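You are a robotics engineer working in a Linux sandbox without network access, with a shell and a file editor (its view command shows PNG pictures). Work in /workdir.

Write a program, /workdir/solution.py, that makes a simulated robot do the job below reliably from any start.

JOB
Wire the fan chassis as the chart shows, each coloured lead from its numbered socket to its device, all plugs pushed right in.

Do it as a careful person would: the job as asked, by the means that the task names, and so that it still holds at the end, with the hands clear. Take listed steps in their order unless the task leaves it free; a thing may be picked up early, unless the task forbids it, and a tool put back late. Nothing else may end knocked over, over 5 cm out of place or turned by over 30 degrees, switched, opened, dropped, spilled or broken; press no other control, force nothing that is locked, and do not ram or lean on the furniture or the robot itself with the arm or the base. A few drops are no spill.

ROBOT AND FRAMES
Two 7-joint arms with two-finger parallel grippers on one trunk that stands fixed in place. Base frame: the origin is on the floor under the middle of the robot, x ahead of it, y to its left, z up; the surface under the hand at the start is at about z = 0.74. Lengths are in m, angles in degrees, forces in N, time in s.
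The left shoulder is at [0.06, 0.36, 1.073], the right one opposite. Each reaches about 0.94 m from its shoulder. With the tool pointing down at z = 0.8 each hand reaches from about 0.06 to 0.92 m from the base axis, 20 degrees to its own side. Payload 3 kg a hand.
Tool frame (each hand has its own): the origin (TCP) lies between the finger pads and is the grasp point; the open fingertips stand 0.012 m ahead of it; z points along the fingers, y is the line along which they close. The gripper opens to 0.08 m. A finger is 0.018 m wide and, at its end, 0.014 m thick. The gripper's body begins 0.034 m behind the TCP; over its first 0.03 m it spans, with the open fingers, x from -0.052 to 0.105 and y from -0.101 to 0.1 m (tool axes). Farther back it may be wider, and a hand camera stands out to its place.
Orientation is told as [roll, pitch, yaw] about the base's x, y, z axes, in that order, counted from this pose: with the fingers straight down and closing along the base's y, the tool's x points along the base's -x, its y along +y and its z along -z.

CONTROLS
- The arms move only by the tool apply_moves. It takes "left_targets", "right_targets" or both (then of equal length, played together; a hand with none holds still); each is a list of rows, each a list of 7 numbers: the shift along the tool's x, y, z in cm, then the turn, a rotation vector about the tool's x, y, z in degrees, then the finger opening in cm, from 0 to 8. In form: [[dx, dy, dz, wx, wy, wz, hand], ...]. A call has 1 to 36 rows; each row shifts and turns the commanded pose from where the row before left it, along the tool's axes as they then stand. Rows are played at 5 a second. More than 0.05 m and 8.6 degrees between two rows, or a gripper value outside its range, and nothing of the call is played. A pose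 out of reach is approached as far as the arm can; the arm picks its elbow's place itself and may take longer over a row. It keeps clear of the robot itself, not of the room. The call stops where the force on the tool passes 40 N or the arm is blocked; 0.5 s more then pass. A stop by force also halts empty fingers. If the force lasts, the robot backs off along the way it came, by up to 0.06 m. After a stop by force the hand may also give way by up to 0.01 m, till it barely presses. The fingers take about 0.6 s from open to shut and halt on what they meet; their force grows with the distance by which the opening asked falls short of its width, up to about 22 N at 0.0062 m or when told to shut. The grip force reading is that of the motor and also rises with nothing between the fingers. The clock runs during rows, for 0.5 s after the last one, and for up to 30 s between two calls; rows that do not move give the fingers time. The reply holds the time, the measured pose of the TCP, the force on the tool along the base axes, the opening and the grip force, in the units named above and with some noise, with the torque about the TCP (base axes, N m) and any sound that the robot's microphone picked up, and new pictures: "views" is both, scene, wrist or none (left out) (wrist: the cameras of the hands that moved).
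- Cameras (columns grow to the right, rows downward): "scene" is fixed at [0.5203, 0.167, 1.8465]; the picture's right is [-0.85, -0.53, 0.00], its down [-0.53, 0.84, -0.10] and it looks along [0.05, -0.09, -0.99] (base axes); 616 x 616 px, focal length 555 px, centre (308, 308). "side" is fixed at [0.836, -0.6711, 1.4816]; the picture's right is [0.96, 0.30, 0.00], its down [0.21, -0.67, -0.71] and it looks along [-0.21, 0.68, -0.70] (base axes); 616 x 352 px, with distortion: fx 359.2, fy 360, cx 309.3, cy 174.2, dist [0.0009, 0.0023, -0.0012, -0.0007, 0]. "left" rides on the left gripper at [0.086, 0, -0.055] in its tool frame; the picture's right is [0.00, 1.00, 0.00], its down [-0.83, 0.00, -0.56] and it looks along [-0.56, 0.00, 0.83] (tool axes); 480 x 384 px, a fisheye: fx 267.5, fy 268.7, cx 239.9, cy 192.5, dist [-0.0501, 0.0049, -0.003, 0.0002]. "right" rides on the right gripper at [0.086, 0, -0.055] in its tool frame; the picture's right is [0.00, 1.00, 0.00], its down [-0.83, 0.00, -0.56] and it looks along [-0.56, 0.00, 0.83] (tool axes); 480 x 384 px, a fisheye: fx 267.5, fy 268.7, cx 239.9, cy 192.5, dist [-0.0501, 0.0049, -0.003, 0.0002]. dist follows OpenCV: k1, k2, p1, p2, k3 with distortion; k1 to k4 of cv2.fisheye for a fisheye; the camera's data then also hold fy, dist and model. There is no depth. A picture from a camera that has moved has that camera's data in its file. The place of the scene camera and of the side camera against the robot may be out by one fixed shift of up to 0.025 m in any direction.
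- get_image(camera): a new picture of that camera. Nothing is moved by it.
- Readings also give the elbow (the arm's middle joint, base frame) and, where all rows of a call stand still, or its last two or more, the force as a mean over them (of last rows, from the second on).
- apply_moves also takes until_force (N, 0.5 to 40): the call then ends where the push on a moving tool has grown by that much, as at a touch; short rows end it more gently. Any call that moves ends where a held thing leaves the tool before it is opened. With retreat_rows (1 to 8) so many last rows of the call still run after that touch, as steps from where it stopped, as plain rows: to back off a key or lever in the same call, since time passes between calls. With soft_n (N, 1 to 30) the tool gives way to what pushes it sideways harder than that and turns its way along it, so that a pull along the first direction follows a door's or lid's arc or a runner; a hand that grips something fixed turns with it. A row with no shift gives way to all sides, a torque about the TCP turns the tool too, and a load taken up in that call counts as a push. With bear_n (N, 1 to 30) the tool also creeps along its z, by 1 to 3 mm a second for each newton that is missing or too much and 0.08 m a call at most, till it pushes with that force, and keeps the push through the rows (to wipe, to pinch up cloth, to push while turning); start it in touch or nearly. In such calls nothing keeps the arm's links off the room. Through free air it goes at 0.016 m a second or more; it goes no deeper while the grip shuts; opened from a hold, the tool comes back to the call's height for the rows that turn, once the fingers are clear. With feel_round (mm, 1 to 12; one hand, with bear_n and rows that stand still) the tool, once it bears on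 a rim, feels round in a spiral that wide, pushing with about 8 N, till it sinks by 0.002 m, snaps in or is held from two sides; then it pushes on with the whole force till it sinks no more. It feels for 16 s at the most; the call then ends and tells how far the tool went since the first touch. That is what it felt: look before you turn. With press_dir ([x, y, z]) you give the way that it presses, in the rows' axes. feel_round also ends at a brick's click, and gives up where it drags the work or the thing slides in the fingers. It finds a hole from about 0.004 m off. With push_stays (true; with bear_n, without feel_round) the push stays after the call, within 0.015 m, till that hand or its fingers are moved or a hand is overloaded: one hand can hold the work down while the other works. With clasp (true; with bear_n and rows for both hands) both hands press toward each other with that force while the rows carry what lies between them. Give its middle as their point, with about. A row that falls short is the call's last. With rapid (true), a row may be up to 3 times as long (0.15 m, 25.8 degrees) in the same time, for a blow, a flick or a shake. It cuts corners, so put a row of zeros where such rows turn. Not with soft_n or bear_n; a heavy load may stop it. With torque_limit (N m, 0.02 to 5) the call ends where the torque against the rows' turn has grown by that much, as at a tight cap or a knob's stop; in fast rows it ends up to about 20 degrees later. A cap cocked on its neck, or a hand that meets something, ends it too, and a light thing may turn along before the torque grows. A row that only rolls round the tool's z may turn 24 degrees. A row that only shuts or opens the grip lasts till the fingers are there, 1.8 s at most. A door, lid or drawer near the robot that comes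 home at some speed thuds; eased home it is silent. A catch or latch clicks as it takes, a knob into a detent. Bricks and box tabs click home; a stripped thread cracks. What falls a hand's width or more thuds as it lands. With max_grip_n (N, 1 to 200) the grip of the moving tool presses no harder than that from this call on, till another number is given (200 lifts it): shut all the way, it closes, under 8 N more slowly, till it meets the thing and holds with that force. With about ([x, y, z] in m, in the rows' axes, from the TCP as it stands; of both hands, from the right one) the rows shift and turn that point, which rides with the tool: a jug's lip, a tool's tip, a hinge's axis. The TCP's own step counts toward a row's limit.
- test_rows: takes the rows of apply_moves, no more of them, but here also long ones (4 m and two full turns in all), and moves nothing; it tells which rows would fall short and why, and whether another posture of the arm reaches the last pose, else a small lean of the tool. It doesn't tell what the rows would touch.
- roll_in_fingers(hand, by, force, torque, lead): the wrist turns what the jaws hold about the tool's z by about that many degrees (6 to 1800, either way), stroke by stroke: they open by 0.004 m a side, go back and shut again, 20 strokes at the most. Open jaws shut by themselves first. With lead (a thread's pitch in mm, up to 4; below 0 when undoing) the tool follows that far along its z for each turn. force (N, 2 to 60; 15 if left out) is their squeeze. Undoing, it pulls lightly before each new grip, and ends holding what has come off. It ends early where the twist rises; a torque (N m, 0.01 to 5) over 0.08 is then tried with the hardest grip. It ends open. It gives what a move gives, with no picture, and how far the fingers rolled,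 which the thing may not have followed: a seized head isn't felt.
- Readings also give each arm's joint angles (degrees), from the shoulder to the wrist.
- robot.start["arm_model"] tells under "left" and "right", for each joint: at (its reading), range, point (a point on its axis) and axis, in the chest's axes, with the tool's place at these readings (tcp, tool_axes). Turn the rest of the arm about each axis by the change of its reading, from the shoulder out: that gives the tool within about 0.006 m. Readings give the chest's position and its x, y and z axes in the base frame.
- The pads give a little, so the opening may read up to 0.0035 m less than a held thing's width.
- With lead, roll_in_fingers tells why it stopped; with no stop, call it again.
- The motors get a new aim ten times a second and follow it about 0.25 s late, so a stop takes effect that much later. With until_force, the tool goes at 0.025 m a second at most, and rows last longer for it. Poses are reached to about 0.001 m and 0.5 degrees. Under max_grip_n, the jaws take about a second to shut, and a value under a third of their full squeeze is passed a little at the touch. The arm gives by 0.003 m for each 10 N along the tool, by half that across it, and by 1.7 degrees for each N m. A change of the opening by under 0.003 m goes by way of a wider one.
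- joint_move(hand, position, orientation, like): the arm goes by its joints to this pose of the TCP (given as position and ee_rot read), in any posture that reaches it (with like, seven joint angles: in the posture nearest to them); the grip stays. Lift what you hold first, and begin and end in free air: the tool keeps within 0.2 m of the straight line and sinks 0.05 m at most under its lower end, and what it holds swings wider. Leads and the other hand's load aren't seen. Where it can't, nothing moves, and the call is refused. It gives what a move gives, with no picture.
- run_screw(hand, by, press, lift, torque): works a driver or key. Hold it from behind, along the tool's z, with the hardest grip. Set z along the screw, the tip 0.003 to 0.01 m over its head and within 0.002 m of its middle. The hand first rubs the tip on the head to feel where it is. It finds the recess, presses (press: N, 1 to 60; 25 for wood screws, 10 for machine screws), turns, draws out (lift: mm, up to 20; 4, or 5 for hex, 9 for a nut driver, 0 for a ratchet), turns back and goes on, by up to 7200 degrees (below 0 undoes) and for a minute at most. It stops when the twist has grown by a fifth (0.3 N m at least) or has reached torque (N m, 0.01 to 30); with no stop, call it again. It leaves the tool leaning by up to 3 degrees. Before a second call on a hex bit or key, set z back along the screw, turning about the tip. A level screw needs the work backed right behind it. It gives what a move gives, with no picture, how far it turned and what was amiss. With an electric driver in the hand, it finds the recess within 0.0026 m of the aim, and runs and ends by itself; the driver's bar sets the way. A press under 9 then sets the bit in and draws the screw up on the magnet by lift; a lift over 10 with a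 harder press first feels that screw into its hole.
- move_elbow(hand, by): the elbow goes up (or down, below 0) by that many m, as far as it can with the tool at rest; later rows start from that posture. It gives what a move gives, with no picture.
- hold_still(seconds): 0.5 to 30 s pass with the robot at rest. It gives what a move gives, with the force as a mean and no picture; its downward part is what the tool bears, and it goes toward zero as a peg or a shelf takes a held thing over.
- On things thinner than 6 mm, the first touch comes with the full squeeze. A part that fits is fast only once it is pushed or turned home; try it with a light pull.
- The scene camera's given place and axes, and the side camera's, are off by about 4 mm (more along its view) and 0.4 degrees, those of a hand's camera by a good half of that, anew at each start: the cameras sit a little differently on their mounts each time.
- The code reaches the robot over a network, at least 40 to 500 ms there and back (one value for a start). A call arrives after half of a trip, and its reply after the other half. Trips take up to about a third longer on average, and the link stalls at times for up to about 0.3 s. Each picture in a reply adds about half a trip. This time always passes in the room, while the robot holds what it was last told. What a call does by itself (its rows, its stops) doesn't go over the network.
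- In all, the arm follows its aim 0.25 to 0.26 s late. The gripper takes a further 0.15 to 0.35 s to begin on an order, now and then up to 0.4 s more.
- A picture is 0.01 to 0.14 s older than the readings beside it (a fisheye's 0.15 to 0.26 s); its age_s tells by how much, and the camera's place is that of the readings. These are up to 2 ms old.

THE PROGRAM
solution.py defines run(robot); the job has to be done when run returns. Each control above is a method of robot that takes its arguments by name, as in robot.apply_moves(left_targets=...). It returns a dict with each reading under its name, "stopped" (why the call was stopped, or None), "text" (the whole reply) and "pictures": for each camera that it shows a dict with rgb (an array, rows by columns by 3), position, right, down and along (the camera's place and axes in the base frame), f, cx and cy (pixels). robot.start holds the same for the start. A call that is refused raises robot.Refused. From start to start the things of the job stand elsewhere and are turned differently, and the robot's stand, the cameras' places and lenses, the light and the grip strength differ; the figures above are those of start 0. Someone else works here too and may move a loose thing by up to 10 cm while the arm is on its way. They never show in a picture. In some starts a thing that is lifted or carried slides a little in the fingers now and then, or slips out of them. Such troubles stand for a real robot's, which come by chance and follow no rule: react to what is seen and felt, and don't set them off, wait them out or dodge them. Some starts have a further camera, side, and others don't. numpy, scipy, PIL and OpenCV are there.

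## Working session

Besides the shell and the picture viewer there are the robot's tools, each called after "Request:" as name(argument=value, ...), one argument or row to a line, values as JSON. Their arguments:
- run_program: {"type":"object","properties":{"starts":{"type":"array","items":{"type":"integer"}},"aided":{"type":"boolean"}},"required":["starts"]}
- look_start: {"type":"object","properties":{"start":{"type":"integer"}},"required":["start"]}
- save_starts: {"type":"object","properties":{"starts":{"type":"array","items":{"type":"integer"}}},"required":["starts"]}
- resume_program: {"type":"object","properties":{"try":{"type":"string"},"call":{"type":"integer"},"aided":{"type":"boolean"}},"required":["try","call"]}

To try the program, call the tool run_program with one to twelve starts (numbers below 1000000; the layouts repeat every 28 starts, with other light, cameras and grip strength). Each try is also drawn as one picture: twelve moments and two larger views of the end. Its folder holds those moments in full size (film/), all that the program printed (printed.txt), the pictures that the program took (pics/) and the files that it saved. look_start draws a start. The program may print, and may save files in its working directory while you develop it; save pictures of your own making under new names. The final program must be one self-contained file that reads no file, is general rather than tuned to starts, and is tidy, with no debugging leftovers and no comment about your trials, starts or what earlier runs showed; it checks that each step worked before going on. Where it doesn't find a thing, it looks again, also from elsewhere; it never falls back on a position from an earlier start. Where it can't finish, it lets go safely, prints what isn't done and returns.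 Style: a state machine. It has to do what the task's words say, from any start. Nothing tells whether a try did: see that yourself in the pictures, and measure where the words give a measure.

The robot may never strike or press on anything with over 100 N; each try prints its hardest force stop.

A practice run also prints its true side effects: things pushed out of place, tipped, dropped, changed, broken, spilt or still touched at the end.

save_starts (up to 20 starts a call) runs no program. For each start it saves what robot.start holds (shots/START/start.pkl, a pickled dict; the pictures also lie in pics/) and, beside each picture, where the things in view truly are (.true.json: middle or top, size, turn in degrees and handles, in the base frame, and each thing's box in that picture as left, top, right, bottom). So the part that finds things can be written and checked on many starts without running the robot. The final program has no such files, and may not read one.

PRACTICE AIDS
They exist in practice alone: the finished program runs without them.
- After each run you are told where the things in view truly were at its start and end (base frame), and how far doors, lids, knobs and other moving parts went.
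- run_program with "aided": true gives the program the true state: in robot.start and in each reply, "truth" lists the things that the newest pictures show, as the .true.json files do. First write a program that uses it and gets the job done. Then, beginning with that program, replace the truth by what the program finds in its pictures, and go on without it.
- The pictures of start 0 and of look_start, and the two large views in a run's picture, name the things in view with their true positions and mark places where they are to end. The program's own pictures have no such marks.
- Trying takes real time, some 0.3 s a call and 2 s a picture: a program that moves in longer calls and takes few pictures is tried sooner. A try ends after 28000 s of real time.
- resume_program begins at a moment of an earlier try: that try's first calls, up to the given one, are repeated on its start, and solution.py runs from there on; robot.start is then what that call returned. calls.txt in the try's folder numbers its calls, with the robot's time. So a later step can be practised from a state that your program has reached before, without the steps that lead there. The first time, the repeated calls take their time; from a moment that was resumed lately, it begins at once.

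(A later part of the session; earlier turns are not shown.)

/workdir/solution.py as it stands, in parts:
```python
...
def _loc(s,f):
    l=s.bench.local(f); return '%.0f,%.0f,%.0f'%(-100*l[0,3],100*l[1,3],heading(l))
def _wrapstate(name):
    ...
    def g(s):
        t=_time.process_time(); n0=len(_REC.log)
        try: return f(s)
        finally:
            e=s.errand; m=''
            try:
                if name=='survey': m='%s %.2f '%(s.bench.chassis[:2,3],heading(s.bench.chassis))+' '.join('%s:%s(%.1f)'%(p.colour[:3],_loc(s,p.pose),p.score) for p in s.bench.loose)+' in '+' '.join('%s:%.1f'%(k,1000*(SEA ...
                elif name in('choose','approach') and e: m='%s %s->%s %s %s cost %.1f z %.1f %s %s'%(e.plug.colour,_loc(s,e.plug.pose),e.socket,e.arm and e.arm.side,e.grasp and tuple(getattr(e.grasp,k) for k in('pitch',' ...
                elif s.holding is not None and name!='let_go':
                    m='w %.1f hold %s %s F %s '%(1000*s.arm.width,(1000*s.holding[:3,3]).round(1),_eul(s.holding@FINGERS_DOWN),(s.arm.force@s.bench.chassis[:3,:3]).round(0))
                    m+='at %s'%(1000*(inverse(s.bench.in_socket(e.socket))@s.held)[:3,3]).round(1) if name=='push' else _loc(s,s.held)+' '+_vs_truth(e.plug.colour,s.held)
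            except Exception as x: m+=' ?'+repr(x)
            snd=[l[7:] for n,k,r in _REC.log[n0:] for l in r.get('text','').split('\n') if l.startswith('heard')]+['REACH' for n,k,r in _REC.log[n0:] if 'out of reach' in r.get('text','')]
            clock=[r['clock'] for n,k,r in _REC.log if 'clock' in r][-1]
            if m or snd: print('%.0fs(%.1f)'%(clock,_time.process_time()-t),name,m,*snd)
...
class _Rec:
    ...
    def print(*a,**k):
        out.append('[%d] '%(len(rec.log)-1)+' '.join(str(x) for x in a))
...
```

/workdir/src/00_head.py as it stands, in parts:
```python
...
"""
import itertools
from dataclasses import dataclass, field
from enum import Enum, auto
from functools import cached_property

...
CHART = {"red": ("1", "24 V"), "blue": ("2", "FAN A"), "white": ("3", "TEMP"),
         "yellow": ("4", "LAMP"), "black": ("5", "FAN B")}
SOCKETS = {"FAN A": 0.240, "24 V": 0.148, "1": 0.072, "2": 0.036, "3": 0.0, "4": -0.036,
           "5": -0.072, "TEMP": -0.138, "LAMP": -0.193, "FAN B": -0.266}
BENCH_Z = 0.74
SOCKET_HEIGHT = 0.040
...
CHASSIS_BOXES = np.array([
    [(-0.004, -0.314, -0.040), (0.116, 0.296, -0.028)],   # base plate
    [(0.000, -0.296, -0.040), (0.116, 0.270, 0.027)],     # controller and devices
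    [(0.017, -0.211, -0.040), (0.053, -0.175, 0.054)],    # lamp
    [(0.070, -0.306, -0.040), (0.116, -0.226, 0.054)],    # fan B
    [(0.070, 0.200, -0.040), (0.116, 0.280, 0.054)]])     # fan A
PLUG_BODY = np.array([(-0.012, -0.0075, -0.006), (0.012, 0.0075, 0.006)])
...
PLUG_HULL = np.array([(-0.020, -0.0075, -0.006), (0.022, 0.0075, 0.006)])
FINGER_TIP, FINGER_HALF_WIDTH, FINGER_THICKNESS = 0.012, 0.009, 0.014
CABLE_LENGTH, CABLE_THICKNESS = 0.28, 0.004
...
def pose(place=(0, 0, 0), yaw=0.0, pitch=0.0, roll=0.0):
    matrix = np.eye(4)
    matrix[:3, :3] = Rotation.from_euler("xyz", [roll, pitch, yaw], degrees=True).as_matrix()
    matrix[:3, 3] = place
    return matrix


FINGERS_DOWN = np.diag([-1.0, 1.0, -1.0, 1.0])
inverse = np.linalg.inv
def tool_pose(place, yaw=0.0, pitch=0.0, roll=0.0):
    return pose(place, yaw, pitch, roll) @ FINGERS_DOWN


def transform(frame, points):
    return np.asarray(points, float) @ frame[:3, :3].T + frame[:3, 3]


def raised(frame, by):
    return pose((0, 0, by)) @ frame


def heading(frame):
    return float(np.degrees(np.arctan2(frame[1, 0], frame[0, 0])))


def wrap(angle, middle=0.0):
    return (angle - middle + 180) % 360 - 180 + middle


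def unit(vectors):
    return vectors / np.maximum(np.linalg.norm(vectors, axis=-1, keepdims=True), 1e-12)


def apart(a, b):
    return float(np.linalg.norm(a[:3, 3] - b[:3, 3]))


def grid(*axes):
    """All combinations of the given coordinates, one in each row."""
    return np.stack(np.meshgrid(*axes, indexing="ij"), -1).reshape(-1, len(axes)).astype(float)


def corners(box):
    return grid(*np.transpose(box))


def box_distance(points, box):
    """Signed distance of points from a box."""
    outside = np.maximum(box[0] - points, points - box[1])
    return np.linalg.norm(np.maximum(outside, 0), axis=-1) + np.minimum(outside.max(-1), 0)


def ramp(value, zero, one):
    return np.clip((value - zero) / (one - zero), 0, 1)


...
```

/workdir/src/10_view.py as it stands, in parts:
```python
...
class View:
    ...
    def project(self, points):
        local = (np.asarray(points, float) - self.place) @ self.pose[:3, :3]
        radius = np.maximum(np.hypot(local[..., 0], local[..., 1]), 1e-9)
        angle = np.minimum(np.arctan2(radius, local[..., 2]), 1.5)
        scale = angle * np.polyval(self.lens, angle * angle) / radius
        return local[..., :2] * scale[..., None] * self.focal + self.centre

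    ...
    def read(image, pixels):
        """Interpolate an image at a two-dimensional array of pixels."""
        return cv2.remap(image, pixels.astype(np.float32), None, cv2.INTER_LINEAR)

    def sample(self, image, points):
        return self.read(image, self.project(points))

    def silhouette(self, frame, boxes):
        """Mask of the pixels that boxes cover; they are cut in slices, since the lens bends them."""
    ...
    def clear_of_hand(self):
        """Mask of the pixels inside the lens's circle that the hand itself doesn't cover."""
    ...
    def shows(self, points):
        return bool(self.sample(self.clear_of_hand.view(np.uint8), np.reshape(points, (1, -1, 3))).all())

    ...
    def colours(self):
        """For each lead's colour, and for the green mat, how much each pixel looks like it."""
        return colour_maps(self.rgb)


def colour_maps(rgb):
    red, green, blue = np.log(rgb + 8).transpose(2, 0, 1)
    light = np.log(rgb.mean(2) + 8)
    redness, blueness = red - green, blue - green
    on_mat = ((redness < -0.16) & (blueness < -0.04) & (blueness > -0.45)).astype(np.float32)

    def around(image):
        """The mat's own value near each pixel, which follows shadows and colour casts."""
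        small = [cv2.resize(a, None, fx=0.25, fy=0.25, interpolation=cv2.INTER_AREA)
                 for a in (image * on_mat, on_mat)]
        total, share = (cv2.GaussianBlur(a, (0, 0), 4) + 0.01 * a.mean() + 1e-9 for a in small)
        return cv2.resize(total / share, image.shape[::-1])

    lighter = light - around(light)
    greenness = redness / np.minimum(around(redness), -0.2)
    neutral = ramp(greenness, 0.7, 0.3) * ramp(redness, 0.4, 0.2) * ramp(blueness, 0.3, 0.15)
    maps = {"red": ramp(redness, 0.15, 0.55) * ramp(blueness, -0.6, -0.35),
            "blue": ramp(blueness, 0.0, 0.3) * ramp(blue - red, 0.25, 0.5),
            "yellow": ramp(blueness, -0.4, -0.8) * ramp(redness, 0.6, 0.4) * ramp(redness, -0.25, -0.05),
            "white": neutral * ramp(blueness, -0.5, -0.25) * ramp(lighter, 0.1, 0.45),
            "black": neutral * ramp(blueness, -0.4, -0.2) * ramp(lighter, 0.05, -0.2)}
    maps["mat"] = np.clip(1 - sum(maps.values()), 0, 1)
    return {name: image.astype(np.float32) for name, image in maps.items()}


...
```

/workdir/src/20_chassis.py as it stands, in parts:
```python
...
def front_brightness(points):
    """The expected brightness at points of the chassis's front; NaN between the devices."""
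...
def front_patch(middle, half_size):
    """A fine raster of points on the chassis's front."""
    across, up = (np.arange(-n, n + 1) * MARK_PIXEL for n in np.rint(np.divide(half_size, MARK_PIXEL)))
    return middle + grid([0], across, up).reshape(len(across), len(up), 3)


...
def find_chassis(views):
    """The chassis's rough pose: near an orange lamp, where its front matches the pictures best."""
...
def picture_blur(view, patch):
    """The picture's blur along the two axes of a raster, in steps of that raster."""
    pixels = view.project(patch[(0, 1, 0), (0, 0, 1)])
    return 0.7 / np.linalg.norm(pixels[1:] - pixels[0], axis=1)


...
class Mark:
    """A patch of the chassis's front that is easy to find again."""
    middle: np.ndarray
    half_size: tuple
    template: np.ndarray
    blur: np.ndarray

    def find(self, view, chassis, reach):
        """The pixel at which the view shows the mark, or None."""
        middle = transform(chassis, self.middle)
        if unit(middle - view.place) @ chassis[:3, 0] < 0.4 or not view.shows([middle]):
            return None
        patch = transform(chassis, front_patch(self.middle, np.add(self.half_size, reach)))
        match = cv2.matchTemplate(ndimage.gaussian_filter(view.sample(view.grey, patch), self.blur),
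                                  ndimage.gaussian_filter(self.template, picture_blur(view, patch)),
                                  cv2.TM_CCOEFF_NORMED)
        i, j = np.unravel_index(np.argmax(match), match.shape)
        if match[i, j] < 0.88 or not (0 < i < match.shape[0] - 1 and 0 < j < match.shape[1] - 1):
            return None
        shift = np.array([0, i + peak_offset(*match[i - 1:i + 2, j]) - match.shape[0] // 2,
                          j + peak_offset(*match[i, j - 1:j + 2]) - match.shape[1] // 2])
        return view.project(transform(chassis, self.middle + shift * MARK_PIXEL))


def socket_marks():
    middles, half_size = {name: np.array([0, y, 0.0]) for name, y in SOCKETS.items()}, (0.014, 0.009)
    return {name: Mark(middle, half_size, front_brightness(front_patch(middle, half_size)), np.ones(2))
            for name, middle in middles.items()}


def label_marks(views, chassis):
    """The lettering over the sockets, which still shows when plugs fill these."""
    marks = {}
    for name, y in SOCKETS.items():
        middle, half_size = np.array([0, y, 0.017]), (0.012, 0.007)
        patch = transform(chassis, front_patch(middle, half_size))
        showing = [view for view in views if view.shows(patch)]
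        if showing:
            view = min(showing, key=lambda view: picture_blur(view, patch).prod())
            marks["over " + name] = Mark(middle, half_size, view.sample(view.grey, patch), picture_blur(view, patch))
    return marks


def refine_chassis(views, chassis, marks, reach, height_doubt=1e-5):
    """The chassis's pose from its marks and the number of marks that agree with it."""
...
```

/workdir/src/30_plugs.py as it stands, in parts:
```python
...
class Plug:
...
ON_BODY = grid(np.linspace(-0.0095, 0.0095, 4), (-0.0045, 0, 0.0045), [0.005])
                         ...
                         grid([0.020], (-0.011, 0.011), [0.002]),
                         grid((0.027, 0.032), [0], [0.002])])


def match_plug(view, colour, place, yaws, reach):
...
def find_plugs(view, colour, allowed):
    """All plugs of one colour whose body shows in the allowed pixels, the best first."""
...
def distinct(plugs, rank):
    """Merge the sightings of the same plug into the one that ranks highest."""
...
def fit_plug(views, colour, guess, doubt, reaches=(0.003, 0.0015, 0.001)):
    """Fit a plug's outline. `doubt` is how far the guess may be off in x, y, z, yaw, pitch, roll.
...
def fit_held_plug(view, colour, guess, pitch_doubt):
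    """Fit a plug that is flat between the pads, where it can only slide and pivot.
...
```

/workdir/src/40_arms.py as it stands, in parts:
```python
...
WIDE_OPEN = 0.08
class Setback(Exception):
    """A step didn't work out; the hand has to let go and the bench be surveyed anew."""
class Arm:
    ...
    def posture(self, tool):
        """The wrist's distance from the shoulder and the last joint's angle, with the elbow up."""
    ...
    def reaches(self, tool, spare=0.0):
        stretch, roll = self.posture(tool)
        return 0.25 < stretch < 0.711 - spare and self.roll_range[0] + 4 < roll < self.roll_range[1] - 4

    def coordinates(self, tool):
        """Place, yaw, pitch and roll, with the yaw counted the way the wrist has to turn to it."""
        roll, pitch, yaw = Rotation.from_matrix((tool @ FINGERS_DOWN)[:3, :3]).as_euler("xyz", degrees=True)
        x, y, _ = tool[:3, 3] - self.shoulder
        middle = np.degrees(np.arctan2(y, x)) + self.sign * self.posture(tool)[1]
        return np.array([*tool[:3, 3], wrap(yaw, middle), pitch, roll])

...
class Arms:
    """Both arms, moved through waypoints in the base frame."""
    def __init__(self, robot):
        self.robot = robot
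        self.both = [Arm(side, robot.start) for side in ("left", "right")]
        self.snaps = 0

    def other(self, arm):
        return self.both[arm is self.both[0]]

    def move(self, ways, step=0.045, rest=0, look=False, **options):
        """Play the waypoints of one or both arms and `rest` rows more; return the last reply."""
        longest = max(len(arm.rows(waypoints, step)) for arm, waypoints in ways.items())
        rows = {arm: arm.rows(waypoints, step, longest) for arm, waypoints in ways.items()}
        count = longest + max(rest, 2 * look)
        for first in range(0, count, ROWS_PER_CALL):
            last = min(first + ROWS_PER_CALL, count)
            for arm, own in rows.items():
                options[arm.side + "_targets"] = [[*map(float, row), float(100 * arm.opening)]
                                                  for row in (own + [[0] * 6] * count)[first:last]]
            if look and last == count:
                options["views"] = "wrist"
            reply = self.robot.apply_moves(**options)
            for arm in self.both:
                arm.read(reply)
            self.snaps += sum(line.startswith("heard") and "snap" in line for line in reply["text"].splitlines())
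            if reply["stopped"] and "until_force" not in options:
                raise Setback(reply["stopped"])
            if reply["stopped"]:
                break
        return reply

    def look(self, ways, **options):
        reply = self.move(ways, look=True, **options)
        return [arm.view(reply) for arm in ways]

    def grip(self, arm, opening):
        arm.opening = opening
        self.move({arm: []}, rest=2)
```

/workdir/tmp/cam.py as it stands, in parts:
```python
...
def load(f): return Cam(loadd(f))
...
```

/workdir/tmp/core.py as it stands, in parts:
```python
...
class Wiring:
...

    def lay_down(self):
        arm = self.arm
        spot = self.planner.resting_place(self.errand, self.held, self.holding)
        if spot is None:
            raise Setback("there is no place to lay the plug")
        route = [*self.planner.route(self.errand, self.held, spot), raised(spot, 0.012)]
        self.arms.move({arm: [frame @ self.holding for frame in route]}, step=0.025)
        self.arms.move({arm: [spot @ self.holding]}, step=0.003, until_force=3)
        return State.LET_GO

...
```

View /workdir/start0/pics/000_scene.png

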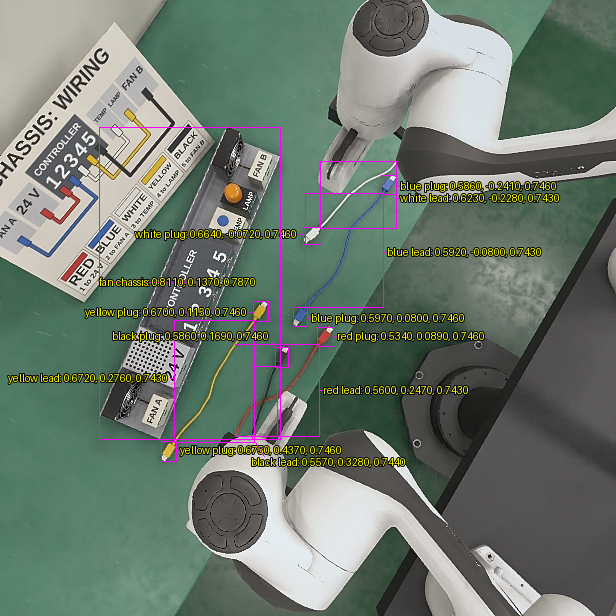

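```bash
cd /workdir && cat tmp/p1.py; python3 tmp/p1.py | cut -c1-250; cat tmp/recio.py; cat tmp/mont.py
```

```text
from core import *
import pickle
TR=pickle.load(open('tmp/truth.pkl','rb')); CH=pickle.load(open('tmp/ch.pkl','rb'))
print(TR[0][:4])
for i in range(28):
    c=CH[i]; s=f'{i:2d} ({c[0,3]:.2f},{c[1,3]:.2f},{heading(c):.0f}) '
    for col in CHART:
        P=[t for t in TR[i] if t['name']==col+' plug']
        L=sorted([(*transform(inverse(c),t['centre']),wrap(t['yaw']+90-heading(c))) for t in P],key=lambda a:a[1])
        s+=col[0 if col!='black' else 4]+':'+' '.join(f'{-a[0]*100:.0f},{a[1]*100:.0f},{a[3]:.0f}' for a in L)+' | '
    print(s)
[{'name': 'red lead', 'centre': [0.56, 0.247, 0.743], 'corners': [[0.578, 0.384, 0.746], [0.578, 0.384, 0.746], [0.536, 0.109, 0.746], [0.536, 0.109, 0.746]], 'top_z': 0.746, 'box': [115, 104, 295, 141]}, {'name': 'red plug', 'centre': [0.577, 0.404,
 0 (0.75,0.14,10) r:22,-1,-105 13,29,82 | b:23,-34,-102 16,-3,78 | w:25,-48,-115 12,-19,66 | y:9,-1,-101 3,31,79 | k:16,6,-95 16,38,80 | 
 1 (0.71,-0.03,13) r:16,15,-104 9,46,76 | b:17,-31,-93 16,1,80 | w:26,-36,-109 13,-7,70 | y:7,15,-109 -4,45,71 | k:23,4,-104 15,35,76 | 
 2 (0.68,0.09,-9) r:15,10,-65 28,40,113 | b:15,-38,-83 19,-6,97 | w:4,-40,-73 14,-9,107 | y:12,-0,-61 25,29,115 | k:7,-2,-78 14,29,102 | 
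 3 (0.72,0.13,-2) r:24,10,-101 18,41,79 | b:7,-52,-95 4,-20,85 | w:13,-43,-87 15,-11,93 | y:2,9,-53 13,39,99 | k:9,-10,-94 7,22,87 | 
 4 (0.69,0.06,3) r:6,3,-73 17,33,117 | b:8,-46,-94 6,-14,86 | w:11,-30,-86 14,3,94 | y:4,12,-89 5,44,92 | k:14,14,-90 12,45,98 | 
 5 (0.74,0.08,-7) r:19,16,-99 14,47,81 | b:8,-42,-91 7,-10,89 | w:14,-34,-78 21,-2,102 | y:12,-2,-86 13,30,90 | k:9,4,-70 18,35,92 | 
 6 (0.77,0.07,8) r:10,13,-87 8,45,84 | b:23,-32,-111 13,-2,73 | w:16,-35,-79 24,-4,104 | y:19,-7,-119 9,23,76 | k:17,6,-103 14,37,93 | 
 7 (0.79,-0.05,7) r:12,0,-81 17,32,99 | b:19,-35,-109 8,-5,71 | w:22,-46,-93 20,-14,87 | y:6,8,-98 1,40,82 | k:9,7,-92 8,39,88 | 
 8 (0.68,0.09,6) r:14,15,-109 3,46,71 | b:16,-32,-97 12,0,83 | w:10,-48,-88 11,-15,92 | y:8,-3,-91 7,29,89 | k:10,10,-117 -4,39,64 | 
 9 (0.81,0.14,-0) r:16,-12,-101 10,20,79 | b:10,-55,-91 9,-22,89 | w:17,-48,-72 27,-18,108 | y:7,5,-102 0,37,78 | k:22,7,-99 17,38,81 | 
10 (0.80,0.12,-3) r:6,18,-66 18,48,113 | b:13,-25,-78 19,6,98 | w:16,-37,-91 14,-5,88 | y:10,-3,-95 7,29,85 | k:13,4,-82 17,36,98 | 
11 (0.67,0.09,3) r:24,-2,-97 20,30,83 | b:17,-43,-104 9,-12,74 | w:9,-36,-82 13,-4,98 | y:21,6,-115 8,35,65 | k:14,14,-110 3,45,70 | 
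12 (0.78,0.11,5) r:21,14,-105 12,45,75 | b:13,-39,-84 17,-7,96 | w:17,-46,-81 22,-15,99 | y:10,5,-104 0,36,71 | k:5,11,-104 3,43,83 | 
13 (0.75,0.02,-8) r:17,-4,-84 21,28,96 | b:1,-49,-73 8,-18,98 | w:12,-38,-93 11,-6,88 | y:7,2,-82 12,34,98 | k:13,4,-79 19,35,101 | 
14 (0.79,0.00,-4) r:12,3,-86 14,35,94 | b:9,-27,-72 19,4,108 | w:4,-44,-80 10,-12,100 | y:8,1,-98 4,33,85 | k:8,12,-89 9,44,96 | 
15 (0.73,0.05,-3) r:21,5,-88 21,37,90 | b:4,-53,-69 17,-24,108 | w:10,-58,-81 10,-27,95 | y:11,-8,-96 8,24,84 | k:23,-2,-104 16,29,76 | 
16 (0.73,0.05,6) r:7,12,-88 8,44,92 | b:15,-29,-81 18,2,80 | w:20,-35,-94 14,-4,80 | y:7,6,-94 4,38,86 | k:13,6,-95 10,38,86 | 
17 (0.73,0.12,1) r:12,14,-87 6,46,71 | b:-1,-39,-68 12,-9,112 | w:16,-40,-87 17,-8,93 | y:5,8,-96 2,40,85 | k:14,-2,-80 19,30,99 | 
18 (0.69,0.10,-3) r:25,14,-102 18,45,77 | b:9,-45,-82 13,-13,98 | w:12,-52,-89 13,-20,90 | y:11,6,-86 13,38,94 | k:9,-2,-70 21,28,112 | 
19 (0.79,0.01,5) r:6,-5,-88 15,24,130 | b:19,-44,-96 15,-12,84 | w:19,-32,-91 19,0,89 | y:9,3,-94 6,35,86 | k:13,11,-99 1,41,68 | 
20 (0.68,0.06,6) r:13,20,-90 15,52,92 | b:5,-46,-86 8,-14,94 | w:27,-29,-94 26,4,86 | y:5,11,-98 1,43,82 | k:19,12,-97 11,43,85 | 
21 (0.68,0.15,7) r:13,9,-100 8,41,82 | b:20,-40,-121 9,-10,74 | w:23,-54,-114 10,-25,66 | y:15,-7,-100 9,24,80 | k:18,5,-89 20,37,92 | 
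22 (0.77,0.11,-3) r:19,10,-99 11,42,79 | b:4,-39,-77 11,-8,102 | w:2,-46,-84 7,-14,100 | y:5,1,-87 6,33,93 | k:13,6,-97 15,38,101 | 
23 (0.72,0.11,-9) r:10,17,-70 21,47,106 | b:1,-44,-75 7,-13,88 | w:15,-34,-101 9,-2,78 | y:13,2,-74 12,33,71 | k:21,2,-74 30,34,106 | 
24 (0.72,0.09,6) r:11,-6,-82 16,26,98 | b:19,-39,-94 17,-7,86 | w:26,-36,-96 23,-4,84 | y:6,-4,-88 8,28,92 | k:8,10,-110 0,41,77 | 
25 (0.73,0.01,1) r:14,14,-105 5,45,77 | b:14,-36,-87 17,-4,95 | w:19,-34,-102 12,-3,76 | y:6,1,-90 3,33,72 | k:9,8,-85 15,40,87 | 
26 (0.65,0.13,-7) r:16,8,-77 20,39,96 | b:-7,-53,-64 7,-24,116 | w:3,-50,-68 15,-20,112 | y:11,-7,-92 10,25,88 | k:20,-2,-96 23,30,111 | 
27 (0.74,0.11,-6) r:8,15,-65 19,45,92 | b:24,-28,-85 27,4,95 | w:7,-34,-69 18,-4,111 | y:7,4,-86 11,36,97 | k:12,7,-74 15,39,92 | 
import pickle, glob, json, numpy as np, cv2, os
def rec(d, images=True):
    log=pickle.load(open(d+'/rec.pkl','rb'))
    files={}
    for f in sorted(glob.glob(d+'/pics/*.png'),key=lambda f:int(os.path.basename(f).split('_')[0])):
        files.setdefault(os.path.basename(f)[:-4].split('_')[1],[]).append(f)
    for name,kw,r in log:
        for c,p in r['pictures'].items():
            if files.get(c):
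                p['file']=files[c].pop(0)
                if images: p['rgb']=cv2.imread(p['file'])[...,::-1].copy()
    return log
import sys, cv2, numpy as np
def mont(files, cols, out, scale=1.0, labels=None):
    ims=[cv2.imread(f) if isinstance(f,str) else f for f in files]
    ims=[cv2.resize(i,None,fx=scale,fy=scale,interpolation=cv2.INTER_CUBIC if scale>1 else cv2.INTER_AREA) for i in ims]
    h=max(i.shape[0] for i in ims); w=max(i.shape[1] for i in ims)
    rows=(len(ims)+cols-1)//cols
    M=np.zeros((rows*h,cols*w,3),np.uint8)
    for k,i in enumerate(ims):
        i=i.copy()
        if labels is not None:
            cv2.putText(i,str(labels[k]),(3,16),0,0.55,(0,0,0),3);cv2.putText(i,str(labels[k]),(3,16),0,0.55,(0,255,255),1)
        M[k//cols*h:k//cols*h+i.shape[0],k%cols*w:k%cols*w+i.shape[1]]=i
    cv2.imwrite(out,M)
if __name__=='__main__':
    mont(sys.argv[4:],int(sys.argv[2]),sys.argv[1],float(sys.argv[3]),[f.split('/')[-1][:-4] for f in sys.argv[4:]])
```

View /workdir/runs/012_start16/film.png

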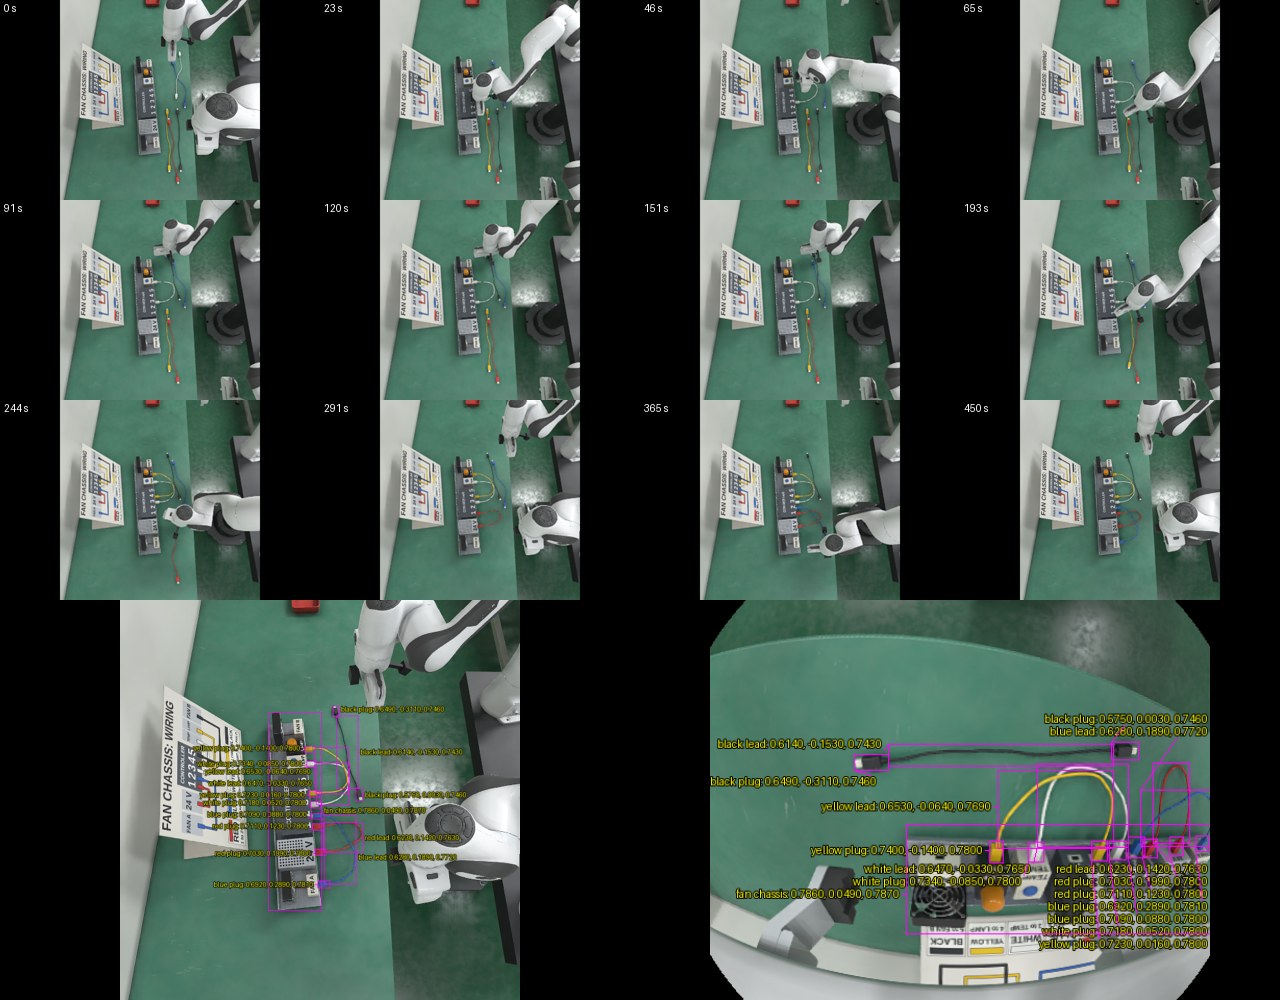

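```bash
cd /workdir && grep -n "180" runs/011_start0/solution.py runs/010_start0/solution.py | cut -c1-220 | tail; ls runs/011_start0/pics | tail -5; cat tmp/t16.py; python3 - <<'E'
import pickle
L=pickle.load(open('runs/012_start0/rec.pkl','rb'))
for i in (25,26,97,157): print(i,L[i][2]['stopped'],'|',' / '.join(l for l in L[i][2]['text'].split('\n') if not l.startswith(('right_','chest','left_joint','left_elbow')))[:600])
E
```

```text
runs/011_start0/solution.py:75:    return (angle - middle + 180) % 360 - 180 + middle
runs/010_start0/solution.py:75:    return (angle - middle + 180) % 360 - 180 + middle
087_right.png
107_right.json
107_right.png
122_right.json
122_right.png
from dv import *
np.set_printoptions(precision=2)
def ncc(m,view,chassis,reach=0.007):
    middle=transform(chassis,m.middle)
    if unit(middle-view.place)@chassis[:3,0]<0.4 or not view.shows([middle]): return '.'
    patch=transform(chassis,front_patch(m.middle,np.add(m.half_size,reach)))
    M=cv2.matchTemplate(ndimage.gaussian_filter(view.sample(view.grey,patch),m.blur),ndimage.gaussian_filter(m.template,picture_blur(view,patch)),cv2.TM_CCOEFF_NORMED)
    i,j=np.unravel_index(M.argmax(),M.shape); return '%d(%.1f,%.1f)'%(100*M.max(),(i-28)/4,(j-28)/4) if M.max()>0.75 else 'x'
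for n in sys.argv[1:]:
    R=Run(n); b=Bench(); S=R.calls('survey'); vs=[R.view(S[0],s) for s in('left','right')]; b.survey(vs); C=b.chassis.copy()
    c2,k=refine_chassis(vs,C,socket_marks().values(),0.007,0.003); print(C[:3,3]*1000,heading(C),c2[:3,3]*1000,k)
    for i in S[-2:-1]:
        for s in('left','right'):
            v=R.view(i,s); print(i,s,*[ncc(m,v,C) for m in b.marks.values()])
    for i in R.calls('carry'):
        v=R.view(i); y=b.local(v.tool)[1,3]; name=min(SOCKETS,key=lambda k:abs(SOCKETS[k]-y)); mid=np.array([0,SOCKETS[name],0]); hs=(0.0072,0.0052)
        print(i,name,'hole',ncc(Mark(mid,hs,front_brightness(front_patch(mid,hs)),np.ones(2)),v,C),'own',ncc(b.marks['over '+name],v,C),'|',*[ncc(m,v,C) for k,m in b.marks.items() if 'over' in k])
mont([R.view(S[-2],s).rgb[...,::-1].astype(np.uint8) for s in('left','right')],2,'tmp/m.png',1.5)
25 None | clock: 65.2 / left_position: [0.7171, 0.2042, 0.7897] / left_ee_rot: [-0.1, -4.1, 10.4] / left_wrist_force: [0.8, 0.4, -0.6] / left_ft_torque: [0.0, 0.0, 0.01] / left_grip_width: 0.0143 / left_grasp_force: 14.5 / left joints allow a turn about the tool's z of: [260.0, -120.0]
26 stopped in row 16 (left hand): the force on the tool changed by as much as was asked; the commanded pose now lies on the row's line, as far along as the tool got | clock: 69.3 / left_position: [0.7299, 0.206, 0.7893] / left_ee_rot: [0.1, -4.5, 10.1] / left_wrist_force: [-1.9, -0.5, 1.4] / left_ft_torque: [-0.01, 0.01, -0.04] / left_grip_width: 0.0143 / left_grasp_force: 14.5 / left joints allow a turn about the tool's z of: [260.0, -120.0] / heard: snap / stopped in row 16 (left hand): the force on the tool changed by as much as was asked; the commanded pose now lies on the row's line, as far along as the tool got
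97 None | clock: 257.5 / left_position: [0.7464, -0.0027, 0.7926] / left_ee_rot: [0.1, 9.4, 10.0] / left_wrist_force: [1.3, 0.0, -0.3] / left_ft_torque: [-0.02, 0.0, 0.01] / left_grip_width: 0.0141 / left_grasp_force: 14.1 / left hand out of reach, approached as far as the arm can: row 1 (row 1: the arm is stretched; short by 0.004 m and 0.0 degrees) / left joints allow a turn about the tool's z of: [250.0, -80.0]
157 stopped in row 8 (left hand): the force on the tool changed by as much as was asked; the commanded pose now lies on the row's line, as far along as the tool got | clock: 401.4 / left_position: [0.7507, -0.0034, 0.7897] / left_ee_rot: [0.4, 0.5, 9.3] / left_wrist_force: [-1.0, 0.9, 0.4] / left_ft_torque: [-0.01, 0.02, -0.02] / left_grip_width: 0.0143 / left_grasp_force: 15.3 / left joints allow a turn about the tool's z of: [260.0, -90.0] / stopped in row 8 (left hand): the force on the tool changed by as much as was asked; the commanded pose now lies on the row's line, as far along as the tool got
```

```bash
cd /workdir && python3 - <<'E'
import pickle,glob,collections,numpy as np
for d in sorted(glob.glob('runs/*')):
    try: L=pickle.load(open(d+'/rec.pkl','rb'))
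    except Exception: continue
    F=collections.defaultdict(list)
    for n,k,r in L:
        for s in('left','right'):
            if s+'_targets' in k and 0.012<r.get(s+'_grip_width',0)<0.016: F[round(k[s+'_targets'][-1][6],2)].append(r[s+'_grasp_force'])
    print(d,{a:(len(b),float(np.median(b))) for a,b in F.items()})
E
```

```text
runs/004_start0 {}
runs/005_start0 {}
runs/006_start0 {}
runs/007_start0 {0: (12, 22.0)}
runs/008_start0 {0: (3, 22.3)}
runs/009_start0 {0: (52, 22.0)}
runs/010_start0 {0.0: (12, 21.85)}
runs/011_start0 {0.0: (34, 22.0)}
runs/012_start0 {0.7: (96, 14.850000000000001)}
runs/012_start16 {0.7: (92, 15.350000000000001)}
```

```bash
cd /workdir && cp -r src tmp/src_v1 && python3 - <<'E'
import re
def sub(f,a,b):
    s=open(f).read(); assert s.count(a)==1,(f,a,s.count(a)); open(f,'w').write(s.replace(a,b))
sub('src/10_view.py','ramp(lighter, 0.1, 0.45)','ramp(lighter, 0.15, 0.4)')
sub('src/10_view.py','ramp(lighter, 0.05, -0.2)','ramp(lighter, 0.25, 0.05)')
sub('src/20_chassis.py','''def socket_marks():
    middles, half_size = {name: np.array([0, y, 0.0]) for name, y in SOCKETS.items()}, (0.014, 0.009)
    return {name: Mark(middle, half_size, front_brightness(front_patch(middle, half_size)), np.ones(2))
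            for name, middle in middles.items()}


def label_marks(views, chassis):
    """The lettering over the sockets, which still shows when plugs fill these."""
    marks = {}
    for name, y in SOCKETS.items():
        middle, half_size = np.array([0, y, 0.017]), (0.012, 0.007)
        patch = transform(chassis, front_patch(middle, half_size))
        showing = [view for view in views if view.shows(patch)]
        if showing:
            view = min(showing, key=lambda view: picture_blur(view, patch).prod())
            marks["over " + name] = Mark(middle, half_size, view.sample(view.grey, patch), picture_blur(view, patch))
    return marks
''','''def socket_mark(name, half_size=(0.014, 0.009)):
    """A socket as drawn. Seen from above, the dark of its hole lies a little low."""
    middle = np.array([0, SOCKETS[name], 0.0])
    return Mark(middle - (0, 0, 0.0015), half_size, front_brightness(front_patch(middle, half_size)), np.ones(2))


def label_marks(view, chassis):
    """The lettering over the sockets as one view shows it; it stays in sight when plugs fill these."""
    for y in SOCKETS.values():
        middle, half_size = np.array([0, y, 0.017]), (0.012, 0.007)
        patch = transform(chassis, front_patch(middle, half_size))
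        if view.shows(patch):
            yield Mark(middle, half_size, view.sample(view.grey, patch), picture_blur(view, patch),
                       unit(middle - transform(inverse(chassis), view.place)))
''')
sub('src/20_chassis.py','''    blur: np.ndarray

    def find(self, view, chassis, reach):
        """The pixel at which the view shows the mark, or None."""
        middle = transform(chassis, self.middle)
        if unit(middle - view.place) @ chassis[:3, 0] < 0.4 or not view.shows([middle]):
            return None
''','''    blur: np.ndarray
    seen_along: np.ndarray = None

    def find(self, view, chassis, reach):
        """The pixel at which the view shows the mark, or None."""
        sight = unit(self.middle - transform(inverse(chassis), view.place))
        unfamiliar = self.seen_along is not None and sight @ self.seen_along < 0.98
        if sight[0] < 0.4 or unfamiliar or not view.shows([transform(chassis, self.middle)]):
            return None
''')
sub('src/20_chassis.py','match[i, j] < 0.88','match[i, j] < 0.85')
sub('src/40_arms.py','        self.snaps = 0\n','        self.heard = Counter()\n')
sub('src/40_arms.py','''            self.snaps += sum(line.startswith("heard") and "snap" in line for line in reply["text"].splitlines())
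''','''            for sounds in re.findall(r"^heard: (.*)", reply["text"], re.MULTILINE):
                self.heard.update(re.findall(r"\\w+", sounds))
''')
sub('src/00_head.py','import itertools\n','import itertools\nimport re\nfrom collections import Counter\n')
E
cat > src/50_bench.py <<'E'
# ---------------------------------------------------------------- what lies on the bench

SEATED = -PLUG_BODY[1, 0]   # a plug's x in the chassis frame when it is right in
HAND_POINTS = np.vstack([
    grid((-0.016, 0, 0.016), np.linspace(-0.096, 0.096, 33), [-0.035]),   # body, lower side
    grid((-0.026, 0.026), np.linspace(-0.104, 0.104, 21), [-0.046]),      # body, flanks
    grid((-0.052, -0.040), (-0.018, 0, 0.018), [-0.044]),                 # block on its front
    grid((0.072, 0.086, 0.100), (-0.018, 0, 0.018), [-0.050])])           # camera


@cache
def finger_points(opening):
    """Points of both fingers in the tool's frame; the first 18 lie on their tips."""
    levels = ((FINGER_TIP, FINGER_THICKNESS), (0.004, 0.015), (-0.006, 0.021), (-0.020, 0.027))
    return np.vstack([grid(np.linspace(-FINGER_HALF_WIDTH, FINGER_HALF_WIDTH, 3),
                           sign * (opening / 2 + np.linspace(0, thickness, 3)), [z])
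                      for z, thickness in levels for sign in (-1, 1)])


class Bench:
    """What the pictures have shown of the chassis and the plugs."""

    def __init__(self):
        self.chassis = None
        self.sockets = [socket_mark(name) for name in SOCKETS]
        self.labels = []
        self.views = []
        self.loose = []
        self.inserted = {}
        self.misses = []
        self.firm_ground = None

    def local(self, frame):
        return inverse(self.chassis) @ frame

    def in_socket(self, name, out=0.0):
        """The pose of a plug that is `out` short of being right in."""
        return self.chassis @ pose((SEATED - out, SOCKETS[name], 0))

    def lying(self, distance, y, yaw):
        """The pose of a plug on the bench, at a distance from the chassis's front."""
        return self.chassis @ pose((-distance, y, PLUG_BODY[1, 2] - SOCKET_HEIGHT), yaw)

    def free_sockets(self, colour):
        return [name for name in CHART[colour] if name not in self.inserted]

    def track_chassis(self, views, guess, needed, reach=0.007, more_marks=()):
        """Find the chassis near a guess; tell whether enough of its marks agree."""
        frame, count = refine_chassis(views, guess, [*self.sockets, *self.labels, *more_marks], reach)
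        if count >= needed:
            self.chassis = frame
        return count >= needed

    def locate_chassis(self, views):
        if self.chassis is not None and self.track_chassis(views, self.chassis, 6):
            return True
        rough = find_chassis(views)
        return (rough is not None and self.track_chassis(views, rough, 4, reach=0.016)
                and self.track_chassis(views, self.chassis, 4))

    def survey(self, views):
        """Find the loose plugs anew, as many of each colour as sockets wait for."""
        self.labels = self.labels or [mark for view in views for mark in label_marks(view, self.chassis)]
        self.views = views
        fixed = [*CHASSIS_BOXES, *(PLUG_HULL + (SEATED, SOCKETS[name], 0) for name in self.inserted)]
        sightings = []
        for view in views:
            allowed = view.clear_of_hand & ~view.silhouette(self.chassis, fixed)
            sightings += [plug for colour in CHART if self.free_sockets(colour)
                          for plug in find_plugs(view, colour, allowed) if self.local(plug.pose)[0, 3] < 0.12]
        plugs = distinct(sightings, lambda plug: plug.score - apart(plug.pose, plug.views[0].pose))
        for plug in plugs:
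            plug.pose, share = fit_plug(plug.views, plug.colour, plug.pose, (0.003, 0.003, 0.0005, 8, 2, 2))
            plug.score += share - 0.4 * sum(apart(plug.pose, place) < 0.015 for place in self.misses)
        plugs.sort(key=lambda plug: -plug.score)
        self.loose = [plug for colour in CHART for plug in
                      [plug for plug in plugs if plug.colour == colour][:len(self.free_sockets(colour))]]
        if self.firm_ground is None:
            borne = [*transform(self.chassis, corners(CHASSIS_BOXES[0])), *(plug.pose[:3, 3] for plug in self.loose)]
            self.firm_ground = cv2.convexHull(np.float32(borne)[:, :2].copy())

    def overhang(self, frame):
        """How far a place is outside the part of the bench that things were first seen to lie on."""
        return max(-cv2.pointPolygonTest(self.firm_ground, tuple(frame[:2, 3]), True), 0)

    def stands_out(self, name, views):
        """How far a plug is out of its socket, or None if the nearest view shows no such plug there."""
        colour, seated = self.inserted[name].colour, self.in_socket(name)
        view = min(views, key=lambda view: apart(view.pose, seated))
        guesses = [self.in_socket(name, out) for out in (0, 0.004, 0.008)]
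        if max(view.sample(view.colours[colour], transform(guess, ON_BODY)[None]).mean() for guess in guesses) < 0.4:
            return None
        frame, _ = max((fit_plug([view], colour, guess, (0.003, 0.002, 1e-4, 1, 1, 1)) for guess in guesses),
                       key=lambda fit: fit[1])
        return SEATED - self.local(frame)[0, 3]

    def clearance(self, tool, opening, target=None):
        """How far the hand stays from the chassis, the bench and all plugs but the target."""
        body = transform(tool, HAND_POINTS)
        points = np.vstack([body, transform(tool, finger_points(opening))])
        local = transform(inverse(self.chassis), points)
        gaps = [body[:, 2].min() - BENCH_Z - 2 * CABLE_THICKNESS]
        gaps += [box_distance(local, box).min() for box in CHASSIS_BOXES]
        gaps += [box_distance(transform(inverse(plug.pose), points), PLUG_HULL).min()
                 for plug in (*self.loose, *self.inserted.values())
                 if plug is not target and apart(plug.pose, tool) < 0.14]
        return min(gaps)

    def clutter(self, points, colours):
        """How much of the given colours the nearest view of these points shows there."""
        for view in sorted(self.views, key=lambda view: np.linalg.norm(view.place - points[0])):
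            pixels = view.project(points[None])
            if view.read(view.clear_of_hand.view(np.uint8), pixels).all():
                return sum(view.read(view.colours[colour], pixels).mean() for colour in colours)
        return 0.3

    def clutter_under(self, tool, opening, colours):
        """The same for the places where the fingertips come down."""
        tips = transform(tool, finger_points(opening)[:18])
        tips[:, 2] = BENCH_Z + CABLE_THICKNESS
        return self.clutter(tips, colours)


E
sed -i 's/^from functools import cached_property/from functools import cache, cached_property/' src/00_head.py
cat > src/60_plan.py <<'E'
# ---------------------------------------------------------------- planning

LANE = 0.125       # distance from the chassis's front at which leads are drawn along it
HOVER = 0.06       # height of a carried plug over the bench
STAND_OFF = 0.042  # how far out a plug is held for the last look at its socket
MARGIN = 0.002


def level(frame):
    """A plug's pose as if it lay flat on the bench."""
    return pose((*frame[:2, 3], BENCH_Z + PLUG_BODY[1, 2]), heading(frame))


def with_tips_at(z, tool, opening):
    return raised(tool, z - transform(tool, finger_points(opening))[:, 2].min())


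@dataclass(frozen=True)
class Grasp:
    """A way to take a plug by its sides, with the ends of the fingers."""
    pitch: float            # leaning back over the cable, which adds reach
    roll: float = 0         # leaning sideways, which lifts one end of the hand over the chassis
    skew: float = 0         # turned against the plug, which the closing fingers then swing round
    back: float = 0.002     # behind the middle of the plug's body
    play: float = 0.0045    # room between the plug and each open finger
    high: bool = False      # above any cable that lies beside the plug

    @cached_property
    def cost(self):
        return (0.02 * abs(self.pitch - 6) + 0.08 * abs(self.roll) + 0.02 * abs(wrap(2 * self.skew) / 2)
                + 100 * abs(self.back - 0.002) + 200 * (0.0045 - self.play) + 0.15 * self.high)

    @cached_property
    def opening(self):
        skew = np.radians(self.skew)
        return 2 * (PLUG_BODY[1, 1] / abs(np.cos(skew)) + FINGER_HALF_WIDTH * abs(np.tan(skew)) + self.play)

    @cached_property
    def on_plug(self):
        """The tool in the plug's frame."""
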